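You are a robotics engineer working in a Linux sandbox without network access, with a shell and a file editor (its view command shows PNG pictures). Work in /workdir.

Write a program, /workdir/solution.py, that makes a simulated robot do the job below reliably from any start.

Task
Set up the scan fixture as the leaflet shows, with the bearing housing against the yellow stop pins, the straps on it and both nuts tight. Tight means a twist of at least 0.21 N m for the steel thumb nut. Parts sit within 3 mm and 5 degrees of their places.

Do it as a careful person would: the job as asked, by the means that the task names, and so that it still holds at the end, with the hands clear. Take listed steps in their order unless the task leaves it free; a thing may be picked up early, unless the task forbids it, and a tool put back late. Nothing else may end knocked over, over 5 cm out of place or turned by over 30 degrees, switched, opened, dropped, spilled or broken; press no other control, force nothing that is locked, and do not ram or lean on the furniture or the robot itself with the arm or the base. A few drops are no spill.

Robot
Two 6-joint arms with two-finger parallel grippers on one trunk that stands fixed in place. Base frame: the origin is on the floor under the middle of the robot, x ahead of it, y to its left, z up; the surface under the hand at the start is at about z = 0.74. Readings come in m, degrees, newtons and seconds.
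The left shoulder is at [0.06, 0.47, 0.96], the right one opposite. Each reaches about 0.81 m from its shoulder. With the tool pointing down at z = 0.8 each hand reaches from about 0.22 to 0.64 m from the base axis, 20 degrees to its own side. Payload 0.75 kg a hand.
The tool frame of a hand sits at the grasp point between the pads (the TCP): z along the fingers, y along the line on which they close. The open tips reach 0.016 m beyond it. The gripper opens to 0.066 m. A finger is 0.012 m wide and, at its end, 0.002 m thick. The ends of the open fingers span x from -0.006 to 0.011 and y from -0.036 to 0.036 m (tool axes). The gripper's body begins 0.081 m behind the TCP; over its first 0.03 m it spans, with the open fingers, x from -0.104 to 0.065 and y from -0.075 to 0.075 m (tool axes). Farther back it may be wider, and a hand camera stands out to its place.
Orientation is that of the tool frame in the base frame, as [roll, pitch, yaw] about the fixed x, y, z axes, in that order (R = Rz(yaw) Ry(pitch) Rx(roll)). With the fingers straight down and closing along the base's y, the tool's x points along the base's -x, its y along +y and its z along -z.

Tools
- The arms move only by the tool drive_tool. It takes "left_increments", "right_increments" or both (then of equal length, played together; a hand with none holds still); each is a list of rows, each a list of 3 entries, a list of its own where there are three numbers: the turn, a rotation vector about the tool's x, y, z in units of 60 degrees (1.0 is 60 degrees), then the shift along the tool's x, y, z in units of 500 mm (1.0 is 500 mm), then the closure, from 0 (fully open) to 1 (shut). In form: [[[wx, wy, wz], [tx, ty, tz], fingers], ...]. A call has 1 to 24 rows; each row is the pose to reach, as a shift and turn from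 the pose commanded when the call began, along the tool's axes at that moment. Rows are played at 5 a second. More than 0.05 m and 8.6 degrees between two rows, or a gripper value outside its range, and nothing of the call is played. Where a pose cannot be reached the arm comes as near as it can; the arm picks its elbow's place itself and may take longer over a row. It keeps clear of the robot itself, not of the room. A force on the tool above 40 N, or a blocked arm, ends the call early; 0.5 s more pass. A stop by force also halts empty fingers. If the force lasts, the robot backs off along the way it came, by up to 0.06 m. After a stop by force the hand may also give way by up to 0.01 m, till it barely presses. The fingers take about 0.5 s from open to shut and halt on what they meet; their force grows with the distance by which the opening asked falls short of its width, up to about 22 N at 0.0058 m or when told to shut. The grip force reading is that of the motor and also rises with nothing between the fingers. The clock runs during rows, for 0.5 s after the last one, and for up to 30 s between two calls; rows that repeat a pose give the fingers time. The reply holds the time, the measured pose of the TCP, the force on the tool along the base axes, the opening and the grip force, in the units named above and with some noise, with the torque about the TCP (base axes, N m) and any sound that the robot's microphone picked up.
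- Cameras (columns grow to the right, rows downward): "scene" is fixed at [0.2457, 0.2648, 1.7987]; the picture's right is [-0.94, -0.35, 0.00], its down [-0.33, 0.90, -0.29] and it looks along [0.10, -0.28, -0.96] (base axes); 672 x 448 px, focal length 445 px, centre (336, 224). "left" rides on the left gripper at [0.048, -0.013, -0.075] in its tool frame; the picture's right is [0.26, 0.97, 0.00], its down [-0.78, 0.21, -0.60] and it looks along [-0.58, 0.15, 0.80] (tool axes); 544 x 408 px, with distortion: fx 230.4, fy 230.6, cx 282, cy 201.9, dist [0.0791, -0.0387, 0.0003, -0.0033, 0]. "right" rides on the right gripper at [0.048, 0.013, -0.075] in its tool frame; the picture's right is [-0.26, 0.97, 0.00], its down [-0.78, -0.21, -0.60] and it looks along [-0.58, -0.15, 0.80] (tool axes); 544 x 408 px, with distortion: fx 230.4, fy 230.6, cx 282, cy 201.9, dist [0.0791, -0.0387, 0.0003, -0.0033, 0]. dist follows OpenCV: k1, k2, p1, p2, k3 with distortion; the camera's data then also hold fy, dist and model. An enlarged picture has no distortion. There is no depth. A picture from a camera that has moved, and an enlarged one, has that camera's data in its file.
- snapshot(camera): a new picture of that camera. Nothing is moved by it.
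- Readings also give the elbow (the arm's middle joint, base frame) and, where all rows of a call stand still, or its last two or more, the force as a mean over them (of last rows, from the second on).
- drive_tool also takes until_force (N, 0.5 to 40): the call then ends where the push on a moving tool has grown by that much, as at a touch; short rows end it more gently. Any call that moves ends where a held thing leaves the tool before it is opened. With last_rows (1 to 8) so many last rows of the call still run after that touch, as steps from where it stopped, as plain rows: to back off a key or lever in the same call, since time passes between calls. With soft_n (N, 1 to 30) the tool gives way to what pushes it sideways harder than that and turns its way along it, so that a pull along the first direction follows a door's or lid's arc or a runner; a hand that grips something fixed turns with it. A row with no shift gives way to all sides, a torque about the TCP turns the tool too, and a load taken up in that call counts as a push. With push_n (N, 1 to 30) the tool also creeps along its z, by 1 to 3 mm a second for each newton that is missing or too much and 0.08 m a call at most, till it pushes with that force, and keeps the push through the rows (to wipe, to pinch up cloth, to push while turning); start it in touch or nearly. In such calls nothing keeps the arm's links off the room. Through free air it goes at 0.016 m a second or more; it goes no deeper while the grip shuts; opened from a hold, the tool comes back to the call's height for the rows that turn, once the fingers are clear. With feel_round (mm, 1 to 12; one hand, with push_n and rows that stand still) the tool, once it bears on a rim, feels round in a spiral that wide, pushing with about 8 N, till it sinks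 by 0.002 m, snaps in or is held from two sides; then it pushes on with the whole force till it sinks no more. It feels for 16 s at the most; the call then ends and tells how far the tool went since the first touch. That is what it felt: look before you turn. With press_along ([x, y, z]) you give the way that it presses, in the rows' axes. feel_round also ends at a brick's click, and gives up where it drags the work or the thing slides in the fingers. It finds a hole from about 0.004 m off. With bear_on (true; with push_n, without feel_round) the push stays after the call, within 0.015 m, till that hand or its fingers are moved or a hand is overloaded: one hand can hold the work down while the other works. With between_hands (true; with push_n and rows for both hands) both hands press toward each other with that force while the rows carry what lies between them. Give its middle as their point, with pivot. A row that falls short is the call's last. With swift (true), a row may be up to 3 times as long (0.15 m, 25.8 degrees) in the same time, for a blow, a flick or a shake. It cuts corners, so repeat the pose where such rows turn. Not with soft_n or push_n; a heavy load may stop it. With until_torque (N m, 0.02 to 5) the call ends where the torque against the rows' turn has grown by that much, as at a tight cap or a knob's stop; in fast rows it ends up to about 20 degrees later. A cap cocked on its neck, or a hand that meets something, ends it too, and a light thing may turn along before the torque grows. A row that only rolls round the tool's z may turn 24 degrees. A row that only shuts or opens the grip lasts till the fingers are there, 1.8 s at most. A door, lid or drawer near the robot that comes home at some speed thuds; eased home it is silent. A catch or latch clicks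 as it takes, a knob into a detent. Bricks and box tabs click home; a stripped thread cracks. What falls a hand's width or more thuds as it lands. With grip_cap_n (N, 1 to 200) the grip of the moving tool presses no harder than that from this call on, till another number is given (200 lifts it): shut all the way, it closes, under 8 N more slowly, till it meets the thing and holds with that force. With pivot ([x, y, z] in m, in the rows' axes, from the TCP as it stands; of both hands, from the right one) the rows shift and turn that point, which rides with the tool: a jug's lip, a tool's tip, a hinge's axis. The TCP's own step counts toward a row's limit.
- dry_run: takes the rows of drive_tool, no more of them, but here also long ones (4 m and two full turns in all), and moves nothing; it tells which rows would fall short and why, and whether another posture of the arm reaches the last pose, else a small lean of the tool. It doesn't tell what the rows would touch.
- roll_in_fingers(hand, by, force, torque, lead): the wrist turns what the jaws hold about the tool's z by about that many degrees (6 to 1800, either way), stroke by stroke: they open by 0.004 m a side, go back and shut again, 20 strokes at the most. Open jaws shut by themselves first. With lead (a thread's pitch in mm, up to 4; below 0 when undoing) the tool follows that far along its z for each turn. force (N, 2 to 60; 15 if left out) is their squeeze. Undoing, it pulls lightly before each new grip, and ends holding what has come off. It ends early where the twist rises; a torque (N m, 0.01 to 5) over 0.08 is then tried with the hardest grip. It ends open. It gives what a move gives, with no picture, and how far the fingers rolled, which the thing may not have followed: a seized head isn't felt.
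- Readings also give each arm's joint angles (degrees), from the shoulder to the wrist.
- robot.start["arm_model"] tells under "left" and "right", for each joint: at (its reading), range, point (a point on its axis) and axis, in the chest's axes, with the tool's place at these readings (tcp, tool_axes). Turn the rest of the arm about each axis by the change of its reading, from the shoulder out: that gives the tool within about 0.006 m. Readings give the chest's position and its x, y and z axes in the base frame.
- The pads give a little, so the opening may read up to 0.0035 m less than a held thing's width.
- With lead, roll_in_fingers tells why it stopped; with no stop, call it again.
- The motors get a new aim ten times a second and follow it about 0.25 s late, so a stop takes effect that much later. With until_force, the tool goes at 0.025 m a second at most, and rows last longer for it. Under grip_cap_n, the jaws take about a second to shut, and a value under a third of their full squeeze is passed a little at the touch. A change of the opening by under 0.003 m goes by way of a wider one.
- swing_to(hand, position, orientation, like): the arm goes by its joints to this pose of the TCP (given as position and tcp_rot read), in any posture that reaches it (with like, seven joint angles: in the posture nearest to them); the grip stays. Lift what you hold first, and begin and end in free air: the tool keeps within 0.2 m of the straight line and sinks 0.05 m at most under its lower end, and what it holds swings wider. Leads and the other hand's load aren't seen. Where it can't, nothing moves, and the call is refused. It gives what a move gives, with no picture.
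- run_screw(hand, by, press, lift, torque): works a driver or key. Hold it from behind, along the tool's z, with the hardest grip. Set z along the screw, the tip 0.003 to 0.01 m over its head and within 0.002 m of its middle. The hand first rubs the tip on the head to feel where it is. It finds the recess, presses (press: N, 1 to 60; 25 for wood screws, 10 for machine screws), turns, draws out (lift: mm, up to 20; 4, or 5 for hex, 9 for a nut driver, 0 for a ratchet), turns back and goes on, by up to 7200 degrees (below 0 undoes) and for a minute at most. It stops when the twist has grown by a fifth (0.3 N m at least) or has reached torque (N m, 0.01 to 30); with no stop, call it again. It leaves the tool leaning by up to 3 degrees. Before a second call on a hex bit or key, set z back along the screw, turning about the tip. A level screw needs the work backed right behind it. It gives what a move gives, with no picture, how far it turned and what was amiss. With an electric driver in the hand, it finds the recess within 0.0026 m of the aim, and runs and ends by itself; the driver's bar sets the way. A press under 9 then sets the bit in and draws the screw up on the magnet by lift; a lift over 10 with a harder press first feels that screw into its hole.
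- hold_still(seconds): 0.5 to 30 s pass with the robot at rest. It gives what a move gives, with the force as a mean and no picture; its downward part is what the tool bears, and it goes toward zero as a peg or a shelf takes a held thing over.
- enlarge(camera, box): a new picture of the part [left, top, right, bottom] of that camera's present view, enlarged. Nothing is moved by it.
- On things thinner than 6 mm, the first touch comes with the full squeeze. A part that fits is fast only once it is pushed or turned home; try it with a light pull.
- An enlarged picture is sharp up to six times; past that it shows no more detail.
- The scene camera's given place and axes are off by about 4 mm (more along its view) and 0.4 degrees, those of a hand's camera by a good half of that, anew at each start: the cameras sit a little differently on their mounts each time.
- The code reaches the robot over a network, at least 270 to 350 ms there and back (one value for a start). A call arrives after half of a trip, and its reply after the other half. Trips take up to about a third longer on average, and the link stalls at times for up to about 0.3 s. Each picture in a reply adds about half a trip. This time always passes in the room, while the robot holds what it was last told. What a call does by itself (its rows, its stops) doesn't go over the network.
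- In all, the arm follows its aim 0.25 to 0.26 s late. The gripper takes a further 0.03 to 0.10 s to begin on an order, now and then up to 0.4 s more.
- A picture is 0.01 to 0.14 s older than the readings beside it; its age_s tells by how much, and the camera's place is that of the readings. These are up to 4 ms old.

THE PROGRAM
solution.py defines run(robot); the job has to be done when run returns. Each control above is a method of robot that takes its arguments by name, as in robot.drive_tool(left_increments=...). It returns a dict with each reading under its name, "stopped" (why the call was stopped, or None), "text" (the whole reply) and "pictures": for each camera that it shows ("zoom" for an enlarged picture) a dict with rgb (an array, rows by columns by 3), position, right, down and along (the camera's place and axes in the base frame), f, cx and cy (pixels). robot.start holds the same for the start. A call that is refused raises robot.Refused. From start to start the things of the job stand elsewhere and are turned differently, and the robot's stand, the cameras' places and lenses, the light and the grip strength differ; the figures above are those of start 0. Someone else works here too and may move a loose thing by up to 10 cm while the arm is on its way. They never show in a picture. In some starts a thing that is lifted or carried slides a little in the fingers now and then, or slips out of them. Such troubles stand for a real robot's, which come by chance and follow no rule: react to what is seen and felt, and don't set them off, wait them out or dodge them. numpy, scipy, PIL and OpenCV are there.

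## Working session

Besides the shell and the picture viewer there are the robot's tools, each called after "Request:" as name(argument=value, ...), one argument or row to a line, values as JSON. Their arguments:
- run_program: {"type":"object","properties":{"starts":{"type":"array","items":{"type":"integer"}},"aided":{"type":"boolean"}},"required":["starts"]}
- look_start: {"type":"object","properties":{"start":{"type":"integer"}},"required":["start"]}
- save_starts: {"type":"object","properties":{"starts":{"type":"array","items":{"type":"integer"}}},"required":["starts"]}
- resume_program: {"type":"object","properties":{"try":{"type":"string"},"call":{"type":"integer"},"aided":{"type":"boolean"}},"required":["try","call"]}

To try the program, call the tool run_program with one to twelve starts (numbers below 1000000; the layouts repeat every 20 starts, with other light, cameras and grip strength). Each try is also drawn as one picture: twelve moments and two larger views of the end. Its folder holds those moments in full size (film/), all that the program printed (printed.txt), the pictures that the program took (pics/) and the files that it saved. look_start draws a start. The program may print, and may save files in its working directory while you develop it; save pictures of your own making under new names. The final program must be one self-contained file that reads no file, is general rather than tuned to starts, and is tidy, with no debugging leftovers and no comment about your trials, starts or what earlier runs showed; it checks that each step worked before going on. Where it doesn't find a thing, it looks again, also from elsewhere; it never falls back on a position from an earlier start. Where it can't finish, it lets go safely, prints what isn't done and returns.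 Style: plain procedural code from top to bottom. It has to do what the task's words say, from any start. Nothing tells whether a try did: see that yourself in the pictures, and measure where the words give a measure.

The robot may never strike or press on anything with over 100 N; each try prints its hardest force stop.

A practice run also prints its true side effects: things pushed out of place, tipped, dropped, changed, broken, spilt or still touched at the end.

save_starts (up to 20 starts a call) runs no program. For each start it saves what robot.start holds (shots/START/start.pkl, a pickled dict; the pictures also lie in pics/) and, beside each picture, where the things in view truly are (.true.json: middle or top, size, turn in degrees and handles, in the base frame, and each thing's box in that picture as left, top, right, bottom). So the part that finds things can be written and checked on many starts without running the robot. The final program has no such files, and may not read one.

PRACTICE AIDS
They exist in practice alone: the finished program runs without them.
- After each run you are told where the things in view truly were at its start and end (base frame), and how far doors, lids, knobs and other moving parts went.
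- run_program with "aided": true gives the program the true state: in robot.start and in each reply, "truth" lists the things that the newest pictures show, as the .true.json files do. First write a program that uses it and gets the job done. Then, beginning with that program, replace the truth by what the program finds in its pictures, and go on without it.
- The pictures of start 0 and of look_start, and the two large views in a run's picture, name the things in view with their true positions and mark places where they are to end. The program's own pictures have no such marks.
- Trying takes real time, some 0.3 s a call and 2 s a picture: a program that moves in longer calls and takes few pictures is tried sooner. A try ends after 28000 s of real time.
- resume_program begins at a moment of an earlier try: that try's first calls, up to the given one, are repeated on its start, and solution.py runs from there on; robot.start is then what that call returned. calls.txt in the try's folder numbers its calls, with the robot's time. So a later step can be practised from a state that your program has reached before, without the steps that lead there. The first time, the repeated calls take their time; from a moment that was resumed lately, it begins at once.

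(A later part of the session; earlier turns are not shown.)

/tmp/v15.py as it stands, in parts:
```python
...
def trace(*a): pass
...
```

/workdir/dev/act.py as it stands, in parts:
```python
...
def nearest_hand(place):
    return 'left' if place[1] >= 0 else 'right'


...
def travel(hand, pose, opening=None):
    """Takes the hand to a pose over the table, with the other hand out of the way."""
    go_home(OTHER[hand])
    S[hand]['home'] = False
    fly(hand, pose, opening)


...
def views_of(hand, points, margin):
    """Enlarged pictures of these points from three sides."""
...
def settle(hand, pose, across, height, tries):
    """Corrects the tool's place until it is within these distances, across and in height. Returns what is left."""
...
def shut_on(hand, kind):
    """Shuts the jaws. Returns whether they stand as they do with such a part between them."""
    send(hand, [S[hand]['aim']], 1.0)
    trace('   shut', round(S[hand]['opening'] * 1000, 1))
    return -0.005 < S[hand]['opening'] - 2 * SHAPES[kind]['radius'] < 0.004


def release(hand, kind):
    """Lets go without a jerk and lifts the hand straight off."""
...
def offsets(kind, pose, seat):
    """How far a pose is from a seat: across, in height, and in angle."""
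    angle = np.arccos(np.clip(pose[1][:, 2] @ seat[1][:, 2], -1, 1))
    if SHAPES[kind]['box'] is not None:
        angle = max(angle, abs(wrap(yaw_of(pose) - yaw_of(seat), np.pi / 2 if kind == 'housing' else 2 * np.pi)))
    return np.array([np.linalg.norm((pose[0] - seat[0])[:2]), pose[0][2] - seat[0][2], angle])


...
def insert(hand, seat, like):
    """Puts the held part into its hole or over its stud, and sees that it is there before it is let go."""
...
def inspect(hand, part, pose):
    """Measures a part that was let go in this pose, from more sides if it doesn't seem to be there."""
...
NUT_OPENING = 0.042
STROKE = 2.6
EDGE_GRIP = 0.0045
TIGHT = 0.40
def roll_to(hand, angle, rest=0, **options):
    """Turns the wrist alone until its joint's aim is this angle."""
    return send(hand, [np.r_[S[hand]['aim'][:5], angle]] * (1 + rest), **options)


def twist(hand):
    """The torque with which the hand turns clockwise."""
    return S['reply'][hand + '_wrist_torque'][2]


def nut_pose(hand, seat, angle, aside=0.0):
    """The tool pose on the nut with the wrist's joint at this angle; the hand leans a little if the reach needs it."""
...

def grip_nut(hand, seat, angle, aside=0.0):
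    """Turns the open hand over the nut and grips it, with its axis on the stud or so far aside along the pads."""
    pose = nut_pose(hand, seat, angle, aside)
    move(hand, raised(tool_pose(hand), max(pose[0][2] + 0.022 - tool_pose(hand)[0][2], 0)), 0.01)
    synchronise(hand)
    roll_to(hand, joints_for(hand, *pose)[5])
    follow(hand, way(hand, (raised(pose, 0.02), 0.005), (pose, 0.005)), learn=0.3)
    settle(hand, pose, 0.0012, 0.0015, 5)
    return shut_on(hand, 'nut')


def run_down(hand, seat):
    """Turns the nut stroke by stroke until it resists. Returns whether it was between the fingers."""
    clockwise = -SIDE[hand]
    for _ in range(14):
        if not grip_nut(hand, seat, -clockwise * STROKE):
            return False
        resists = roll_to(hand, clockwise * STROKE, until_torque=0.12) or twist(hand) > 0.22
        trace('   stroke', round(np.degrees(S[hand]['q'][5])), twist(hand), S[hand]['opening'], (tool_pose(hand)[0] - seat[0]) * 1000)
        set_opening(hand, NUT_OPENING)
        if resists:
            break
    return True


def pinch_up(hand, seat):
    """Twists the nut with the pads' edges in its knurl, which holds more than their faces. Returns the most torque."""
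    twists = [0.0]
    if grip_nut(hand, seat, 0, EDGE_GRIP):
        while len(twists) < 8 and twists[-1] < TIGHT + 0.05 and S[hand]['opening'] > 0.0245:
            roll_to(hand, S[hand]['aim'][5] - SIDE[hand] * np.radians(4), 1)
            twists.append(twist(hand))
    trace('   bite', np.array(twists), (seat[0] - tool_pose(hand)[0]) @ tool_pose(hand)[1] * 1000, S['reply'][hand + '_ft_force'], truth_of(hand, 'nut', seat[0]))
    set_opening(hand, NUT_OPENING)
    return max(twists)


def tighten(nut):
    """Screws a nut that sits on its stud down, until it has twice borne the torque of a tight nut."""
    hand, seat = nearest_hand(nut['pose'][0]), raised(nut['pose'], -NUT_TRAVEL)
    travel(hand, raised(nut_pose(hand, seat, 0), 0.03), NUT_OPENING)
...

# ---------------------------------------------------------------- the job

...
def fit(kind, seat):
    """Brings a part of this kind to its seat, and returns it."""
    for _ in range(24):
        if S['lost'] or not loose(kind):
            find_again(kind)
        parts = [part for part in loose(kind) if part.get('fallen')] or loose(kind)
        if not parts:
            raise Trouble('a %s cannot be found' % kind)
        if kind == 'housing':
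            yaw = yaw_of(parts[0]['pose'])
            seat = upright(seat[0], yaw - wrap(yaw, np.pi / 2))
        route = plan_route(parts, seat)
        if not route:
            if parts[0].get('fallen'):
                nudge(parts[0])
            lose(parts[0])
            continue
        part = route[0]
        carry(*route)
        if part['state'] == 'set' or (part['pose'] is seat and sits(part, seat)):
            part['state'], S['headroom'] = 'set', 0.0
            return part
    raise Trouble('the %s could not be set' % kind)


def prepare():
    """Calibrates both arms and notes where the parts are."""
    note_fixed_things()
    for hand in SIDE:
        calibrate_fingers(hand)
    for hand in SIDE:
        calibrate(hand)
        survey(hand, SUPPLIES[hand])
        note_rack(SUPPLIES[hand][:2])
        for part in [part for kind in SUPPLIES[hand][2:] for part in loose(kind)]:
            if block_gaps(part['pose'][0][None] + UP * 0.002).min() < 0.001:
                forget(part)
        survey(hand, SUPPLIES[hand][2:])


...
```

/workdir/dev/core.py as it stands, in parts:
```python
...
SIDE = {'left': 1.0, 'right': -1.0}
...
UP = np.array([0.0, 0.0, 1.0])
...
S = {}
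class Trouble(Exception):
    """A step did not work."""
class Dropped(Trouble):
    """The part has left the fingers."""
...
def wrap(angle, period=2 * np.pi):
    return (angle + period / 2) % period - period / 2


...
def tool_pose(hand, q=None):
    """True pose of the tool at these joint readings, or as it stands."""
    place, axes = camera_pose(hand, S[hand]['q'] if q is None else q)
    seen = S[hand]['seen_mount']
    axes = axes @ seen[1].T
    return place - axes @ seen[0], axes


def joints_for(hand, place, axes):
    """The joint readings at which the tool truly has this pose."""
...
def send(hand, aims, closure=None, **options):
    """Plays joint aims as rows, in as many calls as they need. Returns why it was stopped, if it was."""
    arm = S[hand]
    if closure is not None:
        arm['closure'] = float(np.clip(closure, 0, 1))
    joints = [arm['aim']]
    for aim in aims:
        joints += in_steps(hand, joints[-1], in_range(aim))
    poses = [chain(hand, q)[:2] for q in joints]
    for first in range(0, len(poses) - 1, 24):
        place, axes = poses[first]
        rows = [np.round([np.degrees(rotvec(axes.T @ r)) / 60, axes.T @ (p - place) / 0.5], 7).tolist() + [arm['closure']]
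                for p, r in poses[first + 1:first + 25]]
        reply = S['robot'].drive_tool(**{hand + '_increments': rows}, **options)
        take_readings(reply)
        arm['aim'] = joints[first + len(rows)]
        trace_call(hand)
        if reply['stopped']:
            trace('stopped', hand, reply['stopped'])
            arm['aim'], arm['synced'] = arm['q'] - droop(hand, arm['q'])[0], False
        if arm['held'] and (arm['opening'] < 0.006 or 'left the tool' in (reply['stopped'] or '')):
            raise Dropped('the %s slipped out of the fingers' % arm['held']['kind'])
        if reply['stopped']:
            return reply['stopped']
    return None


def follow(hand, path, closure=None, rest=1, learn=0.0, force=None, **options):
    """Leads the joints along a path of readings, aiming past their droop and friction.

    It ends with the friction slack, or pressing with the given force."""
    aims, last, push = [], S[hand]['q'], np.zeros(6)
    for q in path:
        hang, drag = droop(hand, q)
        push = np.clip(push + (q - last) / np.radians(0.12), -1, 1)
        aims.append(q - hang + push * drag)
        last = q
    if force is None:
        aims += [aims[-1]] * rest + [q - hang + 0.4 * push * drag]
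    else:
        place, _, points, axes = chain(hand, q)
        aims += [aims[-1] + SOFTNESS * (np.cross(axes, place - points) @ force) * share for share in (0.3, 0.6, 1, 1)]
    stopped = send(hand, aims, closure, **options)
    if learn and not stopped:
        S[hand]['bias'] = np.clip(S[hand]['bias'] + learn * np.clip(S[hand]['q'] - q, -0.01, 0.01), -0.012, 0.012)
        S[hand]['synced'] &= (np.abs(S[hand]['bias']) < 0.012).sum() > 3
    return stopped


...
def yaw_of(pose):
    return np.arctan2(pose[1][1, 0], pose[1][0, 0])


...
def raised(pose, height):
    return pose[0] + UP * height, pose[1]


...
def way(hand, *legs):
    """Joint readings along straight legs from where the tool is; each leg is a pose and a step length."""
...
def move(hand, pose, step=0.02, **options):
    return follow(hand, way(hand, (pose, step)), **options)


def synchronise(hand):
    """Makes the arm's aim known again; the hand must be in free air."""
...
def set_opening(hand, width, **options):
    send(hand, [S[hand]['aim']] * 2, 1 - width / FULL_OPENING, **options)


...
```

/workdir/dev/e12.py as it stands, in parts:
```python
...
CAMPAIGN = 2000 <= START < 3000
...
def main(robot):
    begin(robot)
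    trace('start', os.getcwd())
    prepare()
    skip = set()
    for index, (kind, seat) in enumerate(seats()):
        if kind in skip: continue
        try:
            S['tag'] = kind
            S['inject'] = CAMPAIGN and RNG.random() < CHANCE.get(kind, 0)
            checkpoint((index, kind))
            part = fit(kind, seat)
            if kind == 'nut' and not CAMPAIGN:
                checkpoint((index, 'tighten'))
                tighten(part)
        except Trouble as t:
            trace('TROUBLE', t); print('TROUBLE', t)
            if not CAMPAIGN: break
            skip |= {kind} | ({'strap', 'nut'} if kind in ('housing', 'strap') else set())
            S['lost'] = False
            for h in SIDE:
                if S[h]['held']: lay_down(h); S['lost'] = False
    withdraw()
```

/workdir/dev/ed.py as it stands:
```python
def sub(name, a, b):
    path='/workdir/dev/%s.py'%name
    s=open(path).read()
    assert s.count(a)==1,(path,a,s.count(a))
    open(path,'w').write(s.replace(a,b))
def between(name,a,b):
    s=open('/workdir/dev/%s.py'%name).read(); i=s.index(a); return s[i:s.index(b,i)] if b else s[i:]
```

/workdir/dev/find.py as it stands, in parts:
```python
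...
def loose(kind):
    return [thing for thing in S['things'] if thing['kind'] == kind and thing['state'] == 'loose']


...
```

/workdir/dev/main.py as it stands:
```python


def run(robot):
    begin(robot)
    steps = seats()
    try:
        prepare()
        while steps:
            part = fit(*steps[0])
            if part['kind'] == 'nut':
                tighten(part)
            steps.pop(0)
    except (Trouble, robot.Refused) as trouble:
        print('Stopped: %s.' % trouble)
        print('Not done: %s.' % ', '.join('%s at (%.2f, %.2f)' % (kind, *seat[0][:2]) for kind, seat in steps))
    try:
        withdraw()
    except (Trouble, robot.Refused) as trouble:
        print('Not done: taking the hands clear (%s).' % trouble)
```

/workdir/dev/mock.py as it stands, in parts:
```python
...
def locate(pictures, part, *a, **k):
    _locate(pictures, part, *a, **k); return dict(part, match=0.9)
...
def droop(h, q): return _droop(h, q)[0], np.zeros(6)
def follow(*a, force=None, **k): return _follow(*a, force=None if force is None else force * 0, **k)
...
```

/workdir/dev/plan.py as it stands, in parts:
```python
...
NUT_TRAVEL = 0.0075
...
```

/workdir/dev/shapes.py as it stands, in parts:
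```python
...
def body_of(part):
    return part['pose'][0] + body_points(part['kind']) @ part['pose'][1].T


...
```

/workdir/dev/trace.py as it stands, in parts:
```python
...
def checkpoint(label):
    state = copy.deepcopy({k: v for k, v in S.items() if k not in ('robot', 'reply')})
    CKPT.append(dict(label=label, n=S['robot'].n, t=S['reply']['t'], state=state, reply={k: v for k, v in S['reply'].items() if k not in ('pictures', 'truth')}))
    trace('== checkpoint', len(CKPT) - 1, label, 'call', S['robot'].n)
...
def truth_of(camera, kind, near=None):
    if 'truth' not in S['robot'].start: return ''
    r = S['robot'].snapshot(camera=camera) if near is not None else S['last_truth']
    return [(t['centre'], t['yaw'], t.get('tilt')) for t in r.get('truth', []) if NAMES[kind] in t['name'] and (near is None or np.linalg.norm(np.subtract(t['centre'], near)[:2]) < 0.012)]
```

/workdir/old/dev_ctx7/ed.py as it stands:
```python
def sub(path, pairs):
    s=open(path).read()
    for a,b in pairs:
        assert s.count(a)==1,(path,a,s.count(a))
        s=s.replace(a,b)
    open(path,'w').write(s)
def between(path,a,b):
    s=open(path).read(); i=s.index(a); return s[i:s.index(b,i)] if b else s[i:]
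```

```bash
cd /workdir; grep -h -B2 "   strap " runs/022_*/trace.txt | grep -v "^--" | awk '/sits/{s=$NF} /SITS/{a=$NF" "$(NF-1)} /strap/{printf "%s>%s | ", s, a; a=""}'; echo; cat > /tmp/e.py <<'E'
import sys; sys.path.insert(0,'/workdir/dev')
from ed import *
sub('core', """            arm['aim'], arm['synced'] = arm['q'] - droop(hand, arm['q'])[0], False
""", """            for each in SIDE:
                S[each].update(aim=S[each]['q'] - droop(each, S[each]['q'])[0], synced=False)
""")
sub('core', "(np.abs(S[hand]['bias']) < 0.012).sum() > 3", "(np.abs(S[hand]['bias']) < 0.012).sum() > 4")
sub('act', between('act', 'def grip_nut', '# ---------------------------------------------------------------- the job'), '''def grip_nut(hand, seat, angle, aside=0.0):
    """Turns the open hand over the nut and grips it, with its axis on the stud or so far aside along the pads."""
    pose = nut_pose(hand, seat, angle, aside)
    for _ in range(5):
        move(hand, raised(tool_pose(hand), max(pose[0][2] + 0.022 - tool_pose(hand)[0][2], 0)), 0.01)
        synchronise(hand)
        roll_to(hand, joints_for(hand, *pose)[5])
        follow(hand, way(hand, (raised(pose, 0.02), 0.005), (pose, 0.005)), learn=0.3)
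        if np.abs(settle(hand, pose, 0.0012, 0.0015, 6)).max() < 0.0027:
            if not shut_on(hand, 'nut'):
                raise Dropped('the nut is not between the fingers')
            return
        S[hand]['synced'] = False
    raise Trouble('the hand does not come to rest round the nut')


def run_down(hand, seat, height):
    """Turns a nut that stands so high over its seat, stroke by stroke, until it resists.

    The hand bears on the nut until the thread has drawn it down, and never lets it go higher up than it took it."""
    clockwise = -SIDE[hand]
    for _ in range(14):
        grip_nut(hand, raised(seat, 0.4 * max(height, 0)), -clockwise * STROKE)
        gripped = tool_pose(hand)
        if height > NUT_TRAVEL - 0.0015:
            follow(hand, [S[hand]['q']], force=-8 * UP)
        resists = roll_to(hand, clockwise * STROKE, until_torque=0.12) or twist(hand) > 0.22
        rise = tool_pose(hand)[0][2] - gripped[0][2]
        trace('   stroke', round(np.degrees(S[hand]['q'][5])), twist(hand), S[hand]['opening'], (tool_pose(hand)[0] - seat[0]) * 1000)
        if rise > 0.0015:
            move(hand, (gripped[0], tool_pose(hand)[1]), 0.002, force=-5 * UP)
            trace('   LOWERED', (tool_pose(hand)[0] - seat[0]) * 1000)
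        else:
            height -= 0.001
        set_opening(hand, NUT_OPENING)
        if resists:
            return


def pinch_up(hand, seat):
    """Twists the nut with the pads' edges in its knurl, which holds more than their faces. Returns the most torque."""
    twists = [0.0]
    grip_nut(hand, seat, 0, EDGE_GRIP)
    while len(twists) < 8 and twists[-1] < TIGHT + 0.05 and S[hand]['opening'] > 0.0245:
        roll_to(hand, S[hand]['aim'][5] - SIDE[hand] * np.radians(4), 1)
        twists.append(twist(hand))
    trace('   bite', np.array(twists), (seat[0] - tool_pose(hand)[0]) @ tool_pose(hand)[1] * 1000, S['reply'][hand + '_ft_force'], truth_of(hand, 'nut', seat[0]))
    set_opening(hand, NUT_OPENING)
    return max(twists)


def tighten(hand, nut, seat):
    """Screws a nut on its stud down until it has twice borne the torque of a tight nut. Returns whether it is tight."""
    travel(hand, raised(nut_pose(hand, seat, 0), 0.03), NUT_OPENING)
    torques = []
    try:
        while len(torques) < 6 and sum(torque >= TIGHT for torque in torques) < 2:
            if max(torques[-2:], default=0) < 0.2:
                run_down(hand, seat, 0 if torques else nut['pose'][0][2] - seat[0][2])
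            torques.append(pinch_up(hand, seat))
    except Dropped:
        trace('NUT GONE')
    release(hand, 'nut')
    inspect(hand, nut, seat)
    return max(torques, default=0) > TIGHT - 0.07 and nut['match'] >= 0.5 and nut['pose'][0][2] < seat[0][2] + 0.004


def check_strap(hand):
    """Sees that the strap under this hand's nut still points as it should."""
    strap = next(thing for thing in S['things'] if thing['kind'] == 'strap' and nearest_hand(thing['pose'][0]) == hand)
    pictures = views_of(hand, body_of(strap), 0.015)
    found = locate(pictures, strap, [0.002, 0.002, 0.002, 0.04, 0.08, 0.3], strap['pose'][0][2])
    turn = wrap(yaw_of(found['pose']) - yaw_of(strap['pose']))
    trace('   strap', round(np.degrees(turn), 1), round(found['match'], 2))
    if found['match'] < 0.35 or abs(turn) > np.radians(5.5):
        raise Trouble('the strap has turned under its nut')


''')
sub('act', """[part for part in loose(kind) if part.get('fallen')] or loose(kind)""", """[part for part in loose(kind) if 'fallen' in part or 'origin' in part] or loose(kind)""")
sub('act', '''def prepare():''', '''def fasten(start):
    """Puts a nut on the start of its thread and tightens it; one that comes off or tilts is put on anew."""
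    hand, seat, nut = nearest_hand(start[0]), raised(start, -NUT_TRAVEL), fit('nut', start)
    for _ in range(4):
        checkpoint('tighten')
        if tighten(hand, nut, seat):
            return check_strap(hand)
        if nut['match'] < 0.5 or (offsets('nut', nut['pose'], start) > [0.003, 0.0025, 0.1]).any():
            nut['state'] = 'loose'
            nut = fit('nut', start)
    raise Trouble('the nut does not screw down tight')


def prepare():''')
sub('main', '''            part = fit(*steps[0])
            if part['kind'] == 'nut':
                tighten(part)
''', '''            kind, seat = steps[0]
            if kind == 'nut':
                fasten(seat)
            else:
                fit(kind, seat)
''')
sub('e12', '''            part = fit(kind, seat)
            if kind == 'nut' and not CAMPAIGN:
                checkpoint((index, 'tighten'))
                tighten(part)
''', '''            if kind == 'nut' and not CAMPAIGN: fasten(seat)
            else: fit(kind, seat)
''')
E
python /tmp/e.py; cat dev/mock.py | head -70; cat dev/digest.py
```

```text
0.45>0.67 0.16] | 0.25>0.73 -0.28] | 0.29>0.59 -1.51] | 0.59> | 0.43>0.71 0.26] | 0.6>0.78 ] | 0.43>0.71 -0.04] | 0.1>0.71 0.16] | 0.49>0.66 -0.01] | 0.29>0.65 0.47] | 0.41>0.63 -0.01] | 0.68> | 0.36>0.56 -2.92] | 0.41>0.69 0.38] | 0.46>0.59 -0.13] | 0.22>0.25 ] | 0.31>0.66 -0.27] | 0.73> | 0.48>0.67 -0.35] | 0.52> | 0.34>0.71 -1.95] | 0.41>0.6 -0.13] | 
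"""Offline dry run of the control flow: ideal arm, stubbed vision."""
import sys, os, pickle, numpy as np
os.makedirs('/tmp/mock', exist_ok=True); os.chdir('/tmp/mock')
exec(open('/workdir/solution.py').read())
class Refused(Exception): pass
class Mock:
    Refused = Refused
    def __init__(self, s):
        self.start = pickle.load(open('/workdir/shots/%d/start.pkl' % s, 'rb')); self.t = 0; self.start['truth'] = []
        self.cmd = {h: (np.array(self.start[h + '_position']), Rotation.from_euler('xyz', self.start[h + '_tcp_rot'], degrees=True).as_matrix()) for h in SIDE}
        self.open = {h: 0.066 for h in SIDE}; self.tw = 0; self.turned = 0; self.minq5 = 9
    def q(self, h):
        q = nominal_joints(h, *self.cmd[h]); return q + (droop(h, q)[0] - S[h]['bias'] if S.get(h, {}).get('aim') is not None else 0)
    def reply(self, stopped=None):
        r = dict(t=self.t, stopped=stopped, text='', pictures={})
        for h in SIDE:
            q = self.q(h); p, R = chain(h, q)[:2]
            r.update({h + '_position': p, h + '_tcp_rot': Rotation.from_matrix(R).as_euler('xyz', degrees=True), h + '_opening': self.open[h], h + '_joint angles': np.insert(np.degrees(q), 2, 0), h + '_ft_force': [0, 0, 0], h + '_wrist_torque': [0, 0, self.tw]})
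        return r
    def drive_tool(self, left_increments=None, right_increments=None, until_torque=None, **k):
        h = 'left' if left_increments else 'right'; rows = left_increments or right_increments
        assert 1 <= len(rows) <= 24
        p0, R0 = self.cmd[h]; last = (p0, R0)
        for w, t, g in rows:
            new = p0 + R0 @ np.array(t) * 0.5, R0 @ rot(np.radians(np.array(w) * 60))
            turn = rotvec(last[1].T @ new[1])
            assert np.linalg.norm(new[0] - last[0]) < 0.05 and np.degrees(np.linalg.norm(turn)) < (24 if np.hypot(*turn[:2]) < 1e-3 else 8.6) and 0 <= g <= 1
            q = nominal_joints(h, *new); self.minq5 = min(self.minq5, q[4])
            if q[4] > 2.2 or q[4] < 0.15 or abs(q[5]) > 3.1 or abs(q[3]) > 3.1 or np.abs(q - nominal_joints(h, *last)).max() > 0.6: print('JOINTS', S.get('tag'), np.degrees(q))
            last = new
        self.cmd[h] = last; self.t += 0.2 * len(rows) + 0.9
        near = S[h]['held'] or min(S['things'], key=lambda t: np.linalg.norm(t['pose'][0] + t['pose'][1][:, 2] * GRIPS.get(t['kind'], [9])[0] - tool_pose(h)[0]), default=None)
        self.open[h] = (1 - g) * 0.066 if g < 1 else 2 * SHAPES[near['kind']]['radius'] - 0.001
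        self.turned += bool(until_torque); self.tw = 0.5 if self.turned % 8 == 0 and self.turned else 0.1
        return self.reply('torque' if until_torque and self.turned % 8 == 0 else None)
    def swing_to(self, hand, position, orientation):
        self.cmd[hand] = np.array(position), Rotation.from_euler('xyz', orientation, degrees=True).as_matrix(); self.t += 1.5; return self.reply()
    def hold_still(self, seconds): return self.reply()
    def snapshot(self, camera, box=None):
        p = dict(self.start['pictures'][camera]); self.t += 0.6
        if box: assert 0 <= box[0] < box[2] <= p['rgb'].shape[1] + 1e-6 and 0 <= box[1] < box[3] <= p['rgb'].shape[0] + 1e-6, box
        if camera in SIDE:
            P, R = chain(camera, self.q(camera))[:2]; o, A = S[camera]['mount']; A = R @ A
            p.update(position=P + R @ o, right=A[:, 0], down=A[:, 1], along=A[:, 2])
        return dict(self.reply(), pictures={camera: p, 'zoom': p})
    enlarge = snapshot
s = int(sys.argv[1]); state = pickle.load(open('/workdir/runs/012_start%d/ckpt.pkl' % s, 'rb'))[0]['state']
_locate = locate
def locate(pictures, part, *a, **k):
    _locate(pictures, part, *a, **k); return dict(part, match=0.9)
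def learn_from_plate(p, rough=False): S[p['camera']]['views'].append(0); return True
def find_fingers(p): return 0.6, S[p['camera']]['mount']
def looks_right(*a): return True
def take_stock(p, kind, middle):
    if not S.get('got ' + kind): S['things'] += [t for t in state['things'] if t['kind'] == kind]; S['got ' + kind] = 1
_droop, _follow = droop, follow
def droop(h, q): return _droop(h, q)[0], np.zeros(6)
def follow(*a, force=None, **k): return _follow(*a, force=None if force is None else force * 0, **k)
if len(sys.argv) > 2: exec(sys.argv[2])
m = Mock(s); run(m); print('t', m.t, 'min q5', m.minq5)
import sys,re,glob
for r in sorted(glob.glob('/workdir/runs/%s_start*'%sys.argv[1]),key=lambda r:int(r.split('start')[-1])):
    out=[];cur=None
    for l in open(r+'/trace.txt'):
        w=l.split()
        if len(w)<2: continue
        m=re.search(r"checkpoint \d+ \((\d+), '(\w+)'",l)
        if m or w[1]=='wall':
            if cur and re.search('[A-Z!]',cur[2]): out.append('%s@%d+%d:%s'%(cur[0],cur[1],float(w[0])-cur[1],cur[2]))
            if m: cur=[m.group(2),float(w[0]),'']
            continue
        if not cur: continue
        c={'DROPPED':'D' if 'INJ' in l else 'N','search':'s','closer':'c','nudge':'U','take':'t','STUCK':'K','TROUBLE':'!','SITS':'A','fed':'f','hop':'h','housing':'m'}.get(w[1],'')
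        if w[1]=='no': c='G'
        if w[1]=='not': c='M'
        if w[1]=='stopped' and 'force' in l: c='F'
        if c=='c':
            z=re.findall(r'\[([^\]]*)\]',l)[1].split(); import math; c='c(%d,%s)'%(round(math.degrees(math.acos(max(-1,min(1,float(z[2])))))),re.search(r'\] (-?[0-9.]+) ',l.split('closer')[1]).group(1)[1:])
        cur[2]+=c
    print(r.split('start')[-1],' '.join(out))
```

```bash
cd /workdir && wc -l dev/*.py && cat dev/build.sh && cat dev/final.py && cat dev/main.py dev/e12.py
```

```text
   670 dev/act.py
     9 dev/an.py
   336 dev/core.py
    20 dev/digest.py
    24 dev/droptest.py
    48 dev/e1.py
    37 dev/e10.py
    17 dev/e11.py
    45 dev/e12.py
    61 dev/e2.py
    55 dev/e3.py
    31 dev/e4.py
    27 dev/e5.py
    21 dev/e6.py
    11 dev/e7.py
    28 dev/e8.py
    47 dev/e9.py
     7 dev/ed.py
   136 dev/fallen.py
    10 dev/final.py
   207 dev/find.py
    50 dev/fingerfit.py
    29 dev/heldtest.py
    42 dev/kin.py
    21 dev/main.py
    32 dev/mkset.py
    60 dev/mock.py
     9 dev/nutcalls.py
    15 dev/off.py
   245 dev/plan.py
    21 dev/plantest.py
   230 dev/plate.py
    83 dev/plate0.py
    17 dev/routetest.py
    20 dev/routetest2.py
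    31 dev/settest.py
   160 dev/shapes.py
    16 dev/slides.py
    45 dev/trace.py
    25 dev/vis0.py
  2998 total
#!/bin/sh
cd /workdir/dev && cat core.py plate.py shapes.py find.py plan.py fallen.py act.py trace.py "$@" > ../solution.py && python -m py_compile ../solution.py && (python -m pyflakes ../solution.py 2>/dev/null; true)
"""Builds the trace-free solution.py."""
import re, subprocess, sys
text = ''.join(open('/workdir/dev/%s.py' % f).read() for f in 'core plate shapes find plan fallen act main'.split())
lines = [l for l in text.split('\n') if not re.search(r'\b(trace|trace_picture|trace_call|checkpoint|truth_of)\(', l)]
text = re.sub(r'\n{4,}', '\n\n\n', '\n'.join(lines)).replace('Refused as refusal:', 'Refused:').replace('Dropped as drop:', 'Dropped:').replace('Stuck as stuck:', 'Stuck:').rstrip() + '\n'
out = sys.argv[1] if len(sys.argv) > 1 else '/workdir/solution.py'
open(out, 'w').write(text)
compile(text, out, 'exec')
subprocess.run([sys.executable, '-m', 'pyflakes', out], stderr=subprocess.DEVNULL)
print(len(text.split('\n')), 'lines; longest', max(map(len, text.split('\n'))))


def run(robot):
    begin(robot)
    steps = seats()
    try:
        prepare()
        while steps:
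            kind, seat = steps[0]
            if kind == 'nut':
                fasten(seat)
            else:
                fit(kind, seat)
            steps.pop(0)
    except (Trouble, robot.Refused) as trouble:
        print('Stopped: %s.' % trouble)
        print('Not done: %s.' % ', '.join('%s at (%.2f, %.2f)' % (kind, *seat[0][:2]) for kind, seat in steps))
    try:
        withdraw()
    except (Trouble, robot.Refused) as trouble:
        print('Not done: taking the hands clear (%s).' % trouble)
START = int(os.getcwd().split('start')[-1]) if 'start' in os.getcwd() else 0
RNG = np.random.default_rng(START)
CHANCE = {'housing': 0.4, 'strap': 1.0, 'nut': 1.0, 'post': 0.5}
CAMPAIGN = 2000 <= START < 3000
class Late(Exception): pass
_set_down, _send, _trace_picture = set_down, send, trace_picture
def trace_picture(p, reply):
    if S.get('tag') in CHANCE or not CAMPAIGN: _trace_picture(p, reply)
    else: S['last_truth'] = {'truth': reply.get('truth', [])}
def send(*a, **k):
    if S['reply']['t'] > (4300 if CAMPAIGN else 3000): raise Late()
    return _send(*a, **k)
def set_down(hand, end, like):
    part = S[hand]['held']; kind = part['kind']
    if S.get('inject') and RNG.random() < 0.75:
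        S['inject'] = False
        pose = tool_for(hand, raised(end, rise_for(kind, end) + 0.018), like)
        path = way(hand, (above_all(hand, tool_pose(hand)), 0.02), (above_all(hand, pose), 0.04))
        k = 2 + int(RNG.random() ** 1.5 * max(len(path) - 3, 1))
        follow(hand, path[:k])
        S[hand].update(held=None)
        follow(hand, path[k:k + 2] or path[-1:], 1 - opening_for(kind) / FULL_OPENING)
        raise Dropped('INJECTED ' + kind)
    return _set_down(hand, end, like)
def main(robot):
    begin(robot)
    trace('start', os.getcwd())
    prepare()
    skip = set()
    for index, (kind, seat) in enumerate(seats()):
        if kind in skip: continue
        try:
            S['tag'] = kind
            S['inject'] = CAMPAIGN and RNG.random() < CHANCE.get(kind, 0)
            checkpoint((index, kind))
            if kind == 'nut' and not CAMPAIGN: fasten(seat)
            else: fit(kind, seat)
        except Trouble as t:
            trace('TROUBLE', t); print('TROUBLE', t)
            if not CAMPAIGN: break
            skip |= {kind} | ({'strap', 'nut'} if kind in ('housing', 'strap') else set())
            S['lost'] = False
            for h in SIDE:
                if S[h]['held']: lay_down(h); S['lost'] = False
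    withdraw()
```

```bash
cd /workdir && cat dev/core.py
```

```text
"""Sets up scan fixture 4 (bearing housing) as its leaflet shows.

All places are in the world frame: the base frame, shifted so that the middle of the hole plate lies at PLATE.
Each hand camera is calibrated against the plate, which gives the true pose of the hand from the joint readings.
"""
import functools
import itertools

import cv2
import numpy as np
from scipy.optimize import least_squares
from scipy.spatial.transform import Rotation

# ---------------------------------------------------------------- the robot

SIDE = {'left': 1.0, 'right': -1.0}
OTHER = {'left': 'right', 'right': 'left'}
UPPER_ARM = np.array([0.05955, 0.0, 0.3])
FOREARM = 0.3
HAND = 0.1997
REACH = 0.81
FULL_OPENING = 0.066
UP = np.array([0.0, 0.0, 1.0])
SOFTNESS = np.radians([0.2, 0.145, 0.17, 0.5, 0.78, 3.0])

# Arm errors: joint zeros, base shift, base tilt, camera shift, camera turn, link lengths, give under gravity.
ERROR_PRIOR = np.r_[np.radians([1, 1, 1, 3, 3, 4]), [0.01] * 3, [0.002] * 2, [0.004] * 3, [0.004] * 3,
                    [0.002] * 2, np.radians([0.03, 0.1, 0.3, 0.3])]

S = {}


class Trouble(Exception):
    """A step did not work."""


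class Dropped(Trouble):
    """The part has left the fingers."""


class Stuck(Trouble):
    """The part cannot be seated as it is held."""


def rot(vector):
    return cv2.Rodrigues(np.asarray(vector, float))[0]


def rotvec(matrix):
    return Rotation.from_matrix(matrix).as_rotvec()


def about_y(angle):
    c, s = np.cos(angle), np.sin(angle)
    return np.array([[c, 0, s], [0, 1, 0], [-s, 0, c]])


def about_z(angle):
    c, s = np.cos(angle), np.sin(angle)
    return np.array([[c, -s, 0], [s, c, 0], [0, 0, 1]])


def unit(vector):
    return vector / (np.linalg.norm(vector, axis=-1, keepdims=True) + 1e-12)


def wrap(angle, period=2 * np.pi):
    return (angle + period / 2) % period - period / 2


def shoulder(hand):
    return np.array([0.06, 0.47 * SIDE[hand], 0.96])


def bearing(hand, point):
    return np.arctan2(point[1] - shoulder(hand)[1], point[0] - shoulder(hand)[0])


def tool_axes(heading, lean):
    """Fingers down, then leaning towards the heading; the jaws close level and across it."""
    return about_z(heading) @ about_y(np.pi - lean)


def chain(hand, q, longer=(0.0, 0.0)):
    """Tool place, tool axes, and a point on and the direction of each joint axis."""
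    m = -SIDE[hand]
    r1 = about_z(m * q[0])
    r2 = r1 @ about_y(q[1])
    r3 = r2 @ about_y(q[2])
    r5 = r3 @ about_z(m * q[3]) @ about_y(q[4])
    r6 = r5 @ about_z(m * q[5])
    top = shoulder(hand)
    elbow = top + r2 @ UPPER_ARM + r2[:, 2] * longer[0]
    wrist = elbow + r3[:, 2] * (FOREARM + longer[1])
    points = np.array([top, top, elbow, wrist, wrist, wrist])
    axes = np.array([m * UP, r2[:, 1], r3[:, 1], m * r3[:, 2], r5[:, 1], m * r6[:, 2]])
    return wrist + r6[:, 2] * HAND, r6, points, axes


def nominal_joints(hand, place, axes, longer=(0.0, 0.0)):
    m = -SIDE[hand]
    w = place - axes[:, 2] * HAND - shoulder(hand)
    heading = np.arctan2(w[1], w[0])
    upper, lower = np.linalg.norm(UPPER_ARM + UP * longer[0]), FOREARM + longer[1]
    crank = np.arctan2(UPPER_ARM[0], UPPER_ARM[2] + longer[0])
    bend = np.arccos(np.clip((w @ w - upper ** 2 - lower ** 2) / (2 * upper * lower), -1, 0.999))
    lift = np.arctan2(np.hypot(w[0], w[1]), w[2]) - np.arctan2(lower * np.sin(bend), upper + lower * np.cos(bend))
    wrist = (about_z(heading) @ about_y(lift + bend)).T @ axes
    return np.array([m * heading, lift - crank, bend + crank, m * np.arctan2(wrist[1, 2], wrist[0, 2]),
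                     np.arccos(np.clip(wrist[2, 2], -1, 1)), m * np.arctan2(wrist[2, 1], -wrist[2, 0])])


def gravity_torques(hand, q):
    place, axes, points, joint_axes = chain(hand, q)
    masses = np.array([0.8, 0.85, 0.85, S[hand]['load']])
    centres = np.array([(points[0] + points[2]) / 2, (points[2] + points[3]) / 2,
                        points[3] + axes @ [-0.015, 0, 0.085], place + axes[:, 2] * 0.008])
    carried = masses * (np.array([1, 2, 5, 5]) >= np.arange(6)[:, None])
    moment = carried @ centres - carried.sum(1)[:, None] * points
    return 9.81 * (moment[:, 0] * joint_axes[:, 1] - moment[:, 1] * joint_axes[:, 0])


def camera_pose(hand, q, errors=None, torques=None):
    """True pose of the hand camera at these joint readings."""
    e = S[hand]['errors'] if errors is None else errors
    torques = gravity_torques(hand, q) if torques is None else torques
    place, axes = chain(hand, q + e[:6] + np.r_[0, e[19:23], 0] * torques, e[17:19])[:2]
    tilt = rot([e[9], e[10], 0])
    mount = S[hand]['seen_mount']
    place = place + axes @ (mount[0] + e[11:14]) - shoulder(hand)
    return shoulder(hand) + e[6:9] + tilt @ place, tilt @ axes @ rot(e[14:17]) @ mount[1]


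def tool_pose(hand, q=None):
    """True pose of the tool at these joint readings, or as it stands."""
    place, axes = camera_pose(hand, S[hand]['q'] if q is None else q)
    seen = S[hand]['seen_mount']
    axes = axes @ seen[1].T
    return place - axes @ seen[0], axes


def joints_for(hand, place, axes):
    """The joint readings at which the tool truly has this pose."""
    e, offset = S[hand]['errors'], S[hand]['seen_mount'][0]
    tilt = rot([e[9], e[10], 0])
    place = shoulder(hand) + (place + axes @ offset - shoulder(hand) - e[6:9]) @ tilt
    axes = tilt.T @ axes @ rot(-e[14:17])
    q = nominal_joints(hand, place - axes @ (offset + e[11:14]), axes, e[17:19]) - e[:6]
    return q - np.r_[0, e[19:23], 0] * gravity_torques(hand, q)


def strain(q):
    """How near the arm is to the end of its reach: 0 is at ease, 1 the most that it can work at."""
    return max((np.degrees(q[1]) - 58) / 11.5, (42 - np.degrees(q[2])) / 18, 0)


def in_range(q):
    """The joint angles, with the elbow bent as much more as the shoulder's limit and the arm's length need."""
    more = max(2 * (q[1] - np.radians(69.5)), np.radians(22) - q[2], 0)
    return q + more * np.array([0, -0.5, 1, 0, -0.5 * np.cos(q[3]), 0])


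def take_readings(reply):
    """Joint angles, sharpened with the finer reading of the tool's pose."""
    S['reply'] = reply
    for hand in SIDE:
        q = np.radians(np.delete(reply[hand + '_joint angles'], 2))
        place, axes, points, joint_axes = chain(hand, q)
        read_axes = Rotation.from_euler('xyz', reply[hand + '_tcp_rot'], degrees=True).as_matrix()
        weight = np.repeat([10.0, 1.0], 3)
        jacobian = np.hstack([np.cross(joint_axes, place - points), joint_axes]).T * weight[:, None]
        miss = np.r_[reply[hand + '_position'] - place, rotvec(read_axes @ axes.T)] * weight
        S[hand]['q'] = q + np.linalg.solve(jacobian.T @ jacobian + np.eye(6), jacobian.T @ miss)
        S[hand]['opening'] = reply[hand + '_opening']


# ---------------------------------------------------------------- moving

def droop(hand, q):
    """How far each joint hangs from its aim, and how much more it trails because of friction."""
    g = gravity_torques(hand, q)
    hang = np.radians([0, 0.1, -0.09, 0, -0.1, 0]) + SOFTNESS * g
    drag = np.radians([0.27, 0, 0, 0.08, 0.02, 0.25] + np.array([0, 0.098, 0.1, 0.3, 0.3, 0]) * np.abs(g))
    return hang + S[hand]['bias'], drag


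def in_steps(hand, last, aim):
    """Joint aims from one to the next, so close together that each step fits a row."""
    (place, axes), (new_place, new_axes) = chain(hand, last)[:2], chain(hand, aim)[:2]
    most_turn = np.radians(20 if np.array_equal(aim[:5], last[:5]) else 8)
    size = max(np.linalg.norm(new_place - place) / 0.045, np.linalg.norm(rotvec(new_axes @ axes.T)) / most_turn,
               np.abs(aim - last).max() / np.radians(30))
    if size <= 1:
        return [aim]
    return [q for pair in itertools.pairwise(np.linspace(last, aim, int(size) + 2)) for q in in_steps(hand, *pair)]


def send(hand, aims, closure=None, **options):
    """Plays joint aims as rows, in as many calls as they need. Returns why it was stopped, if it was."""
    arm = S[hand]
    if closure is not None:
        arm['closure'] = float(np.clip(closure, 0, 1))
    joints = [arm['aim']]
    for aim in aims:
        joints += in_steps(hand, joints[-1], in_range(aim))
    poses = [chain(hand, q)[:2] for q in joints]
    for first in range(0, len(poses) - 1, 24):
        place, axes = poses[first]
        rows = [np.round([np.degrees(rotvec(axes.T @ r)) / 60, axes.T @ (p - place) / 0.5], 7).tolist() + [arm['closure']]
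                for p, r in poses[first + 1:first + 25]]
        reply = S['robot'].drive_tool(**{hand + '_increments': rows}, **options)
        take_readings(reply)
        arm['aim'] = joints[first + len(rows)]
        trace_call(hand)
        if reply['stopped']:
            trace('stopped', hand, reply['stopped'])
            for each in SIDE:
                S[each].update(aim=S[each]['q'] - droop(each, S[each]['q'])[0], synced=False)
        if arm['held'] and (arm['opening'] < 0.006 or 'left the tool' in (reply['stopped'] or '')):
            raise Dropped('the %s slipped out of the fingers' % arm['held']['kind'])
        if reply['stopped']:
            return reply['stopped']
    return None


def follow(hand, path, closure=None, rest=1, learn=0.0, force=None, **options):
    """Leads the joints along a path of readings, aiming past their droop and friction.

    It ends with the friction slack, or pressing with the given force."""
    aims, last, push = [], S[hand]['q'], np.zeros(6)
    for q in path:
        hang, drag = droop(hand, q)
        push = np.clip(push + (q - last) / np.radians(0.12), -1, 1)
        aims.append(q - hang + push * drag)
        last = q
    if force is None:
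        aims += [aims[-1]] * rest + [q - hang + 0.4 * push * drag]
    else:
        place, _, points, axes = chain(hand, q)
        aims += [aims[-1] + SOFTNESS * (np.cross(axes, place - points) @ force) * share for share in (0.3, 0.6, 1, 1)]
    stopped = send(hand, aims, closure, **options)
    if learn and not stopped:
        S[hand]['bias'] = np.clip(S[hand]['bias'] + learn * np.clip(S[hand]['q'] - q, -0.01, 0.01), -0.012, 0.012)
        S[hand]['synced'] &= (np.abs(S[hand]['bias']) < 0.012).sum() > 4
    return stopped


def heading_of(axes):
    return np.arctan2(-axes[0, 1], axes[1, 1])


def upright(place, yaw=0.0):
    return np.array(place, float), about_z(yaw)


def yaw_of(pose):
    return np.arctan2(pose[1][1, 0], pose[1][0, 0])


def stands(pose):
    return bool(pose[1][2, 2] > 0.97)


def raised(pose, height):
    return pose[0] + UP * height, pose[1]


def with_bent_wrist(hand, place, axes):
    """Joint readings for a pose, with the fingers turned down as far as it takes to keep the wrist from straightening."""
    for tilt in np.arange(0, 0.6, 0.02):
        q = joints_for(hand, place, rot(about_z(bearing(hand, place))[:, 1] * tilt) @ axes)
        if q[4] > 0.28 and abs(q[3]) < 2.6:
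            break
    return q


def line(hand, start, end, step=0.03):
    """Joint readings along the straight way between two true poses."""
    headings = [bearing(hand, place) + wrap(heading_of(axes) - bearing(hand, place)) for place, axes in (start, end)]
    first, last = about_z(-headings[0]) @ start[1], about_z(-headings[1]) @ end[1]
    tilt, swing = rotvec(first.T @ last), headings[1] - headings[0]
    count = int(max(np.linalg.norm(end[0] - start[0]) / step, np.linalg.norm([*tilt, swing]) / np.radians(7))) + 1
    poses = [(start[0] + (end[0] - start[0]) * share, about_z(headings[0] + swing * share) @ first @ rot(tilt * share))
             for share in np.arange(1, count + 1) / count]
    return [with_bent_wrist(hand, *pose) for pose in poses]


def way(hand, *legs):
    """Joint readings along straight legs from where the tool is; each leg is a pose and a step length."""
    path, last = [], tool_pose(hand)
    for pose, step in legs:
        path += line(hand, last, pose, step)
        last = pose
    return path


def move(hand, pose, step=0.02, **options):
    return follow(hand, way(hand, (pose, step)), **options)


def synchronise(hand):
    """Makes the arm's aim known again; the hand must be in free air."""
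    arm = S[hand]
    if arm['synced']:
        return
    arm['bias'] = arm['bias'] / 2
    aim = in_range(arm['q'] - droop(hand, arm['q'])[0])
    place, axes = chain(hand, aim)[:2]
    try:
        take_readings(S['robot'].swing_to(hand=hand, position=place.tolist(),
                                          orientation=Rotation.from_matrix(axes).as_euler('xyz', degrees=True).tolist()))
    except S['robot'].Refused as refusal:
        trace('swing refused', refusal)
        return
    arm['aim'], arm['synced'] = aim, True


def set_opening(hand, width, **options):
    send(hand, [S[hand]['aim']] * 2, 1 - width / FULL_OPENING, **options)


def begin(robot):
    S.clear()
    S.update(robot=robot, things=[], blocks=[], rack_holes=[], doubted=np.zeros(3), lost_at=PLATE, lost=False,
             failed_grips=[], headroom=0.0, draws=np.random.default_rng(0))
    for hand in SIDE:
        S[hand] = dict(errors=np.zeros(len(ERROR_PRIOR)), bias=np.zeros(6), closure=0.0, synced=False, views=[],
                       load=0.0, held=None, home=False)
    take_readings(robot.start)
    for hand, arm in ((hand, S[hand]) for hand in SIDE):
        place, axes = chain(hand, arm['q'])[:2]
        camera = given_pose(robot.start['pictures'][hand])
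        arm['mount'] = arm['seen_mount'] = (axes.T @ (camera[0] - place), axes.T @ camera[1])
        arm['aim'] = arm['q'] - droop(hand, arm['q'])[0]
        arm['lens'] = {key: value for key, value in robot.start['pictures'][hand].items() if key != 'rgb'}
```

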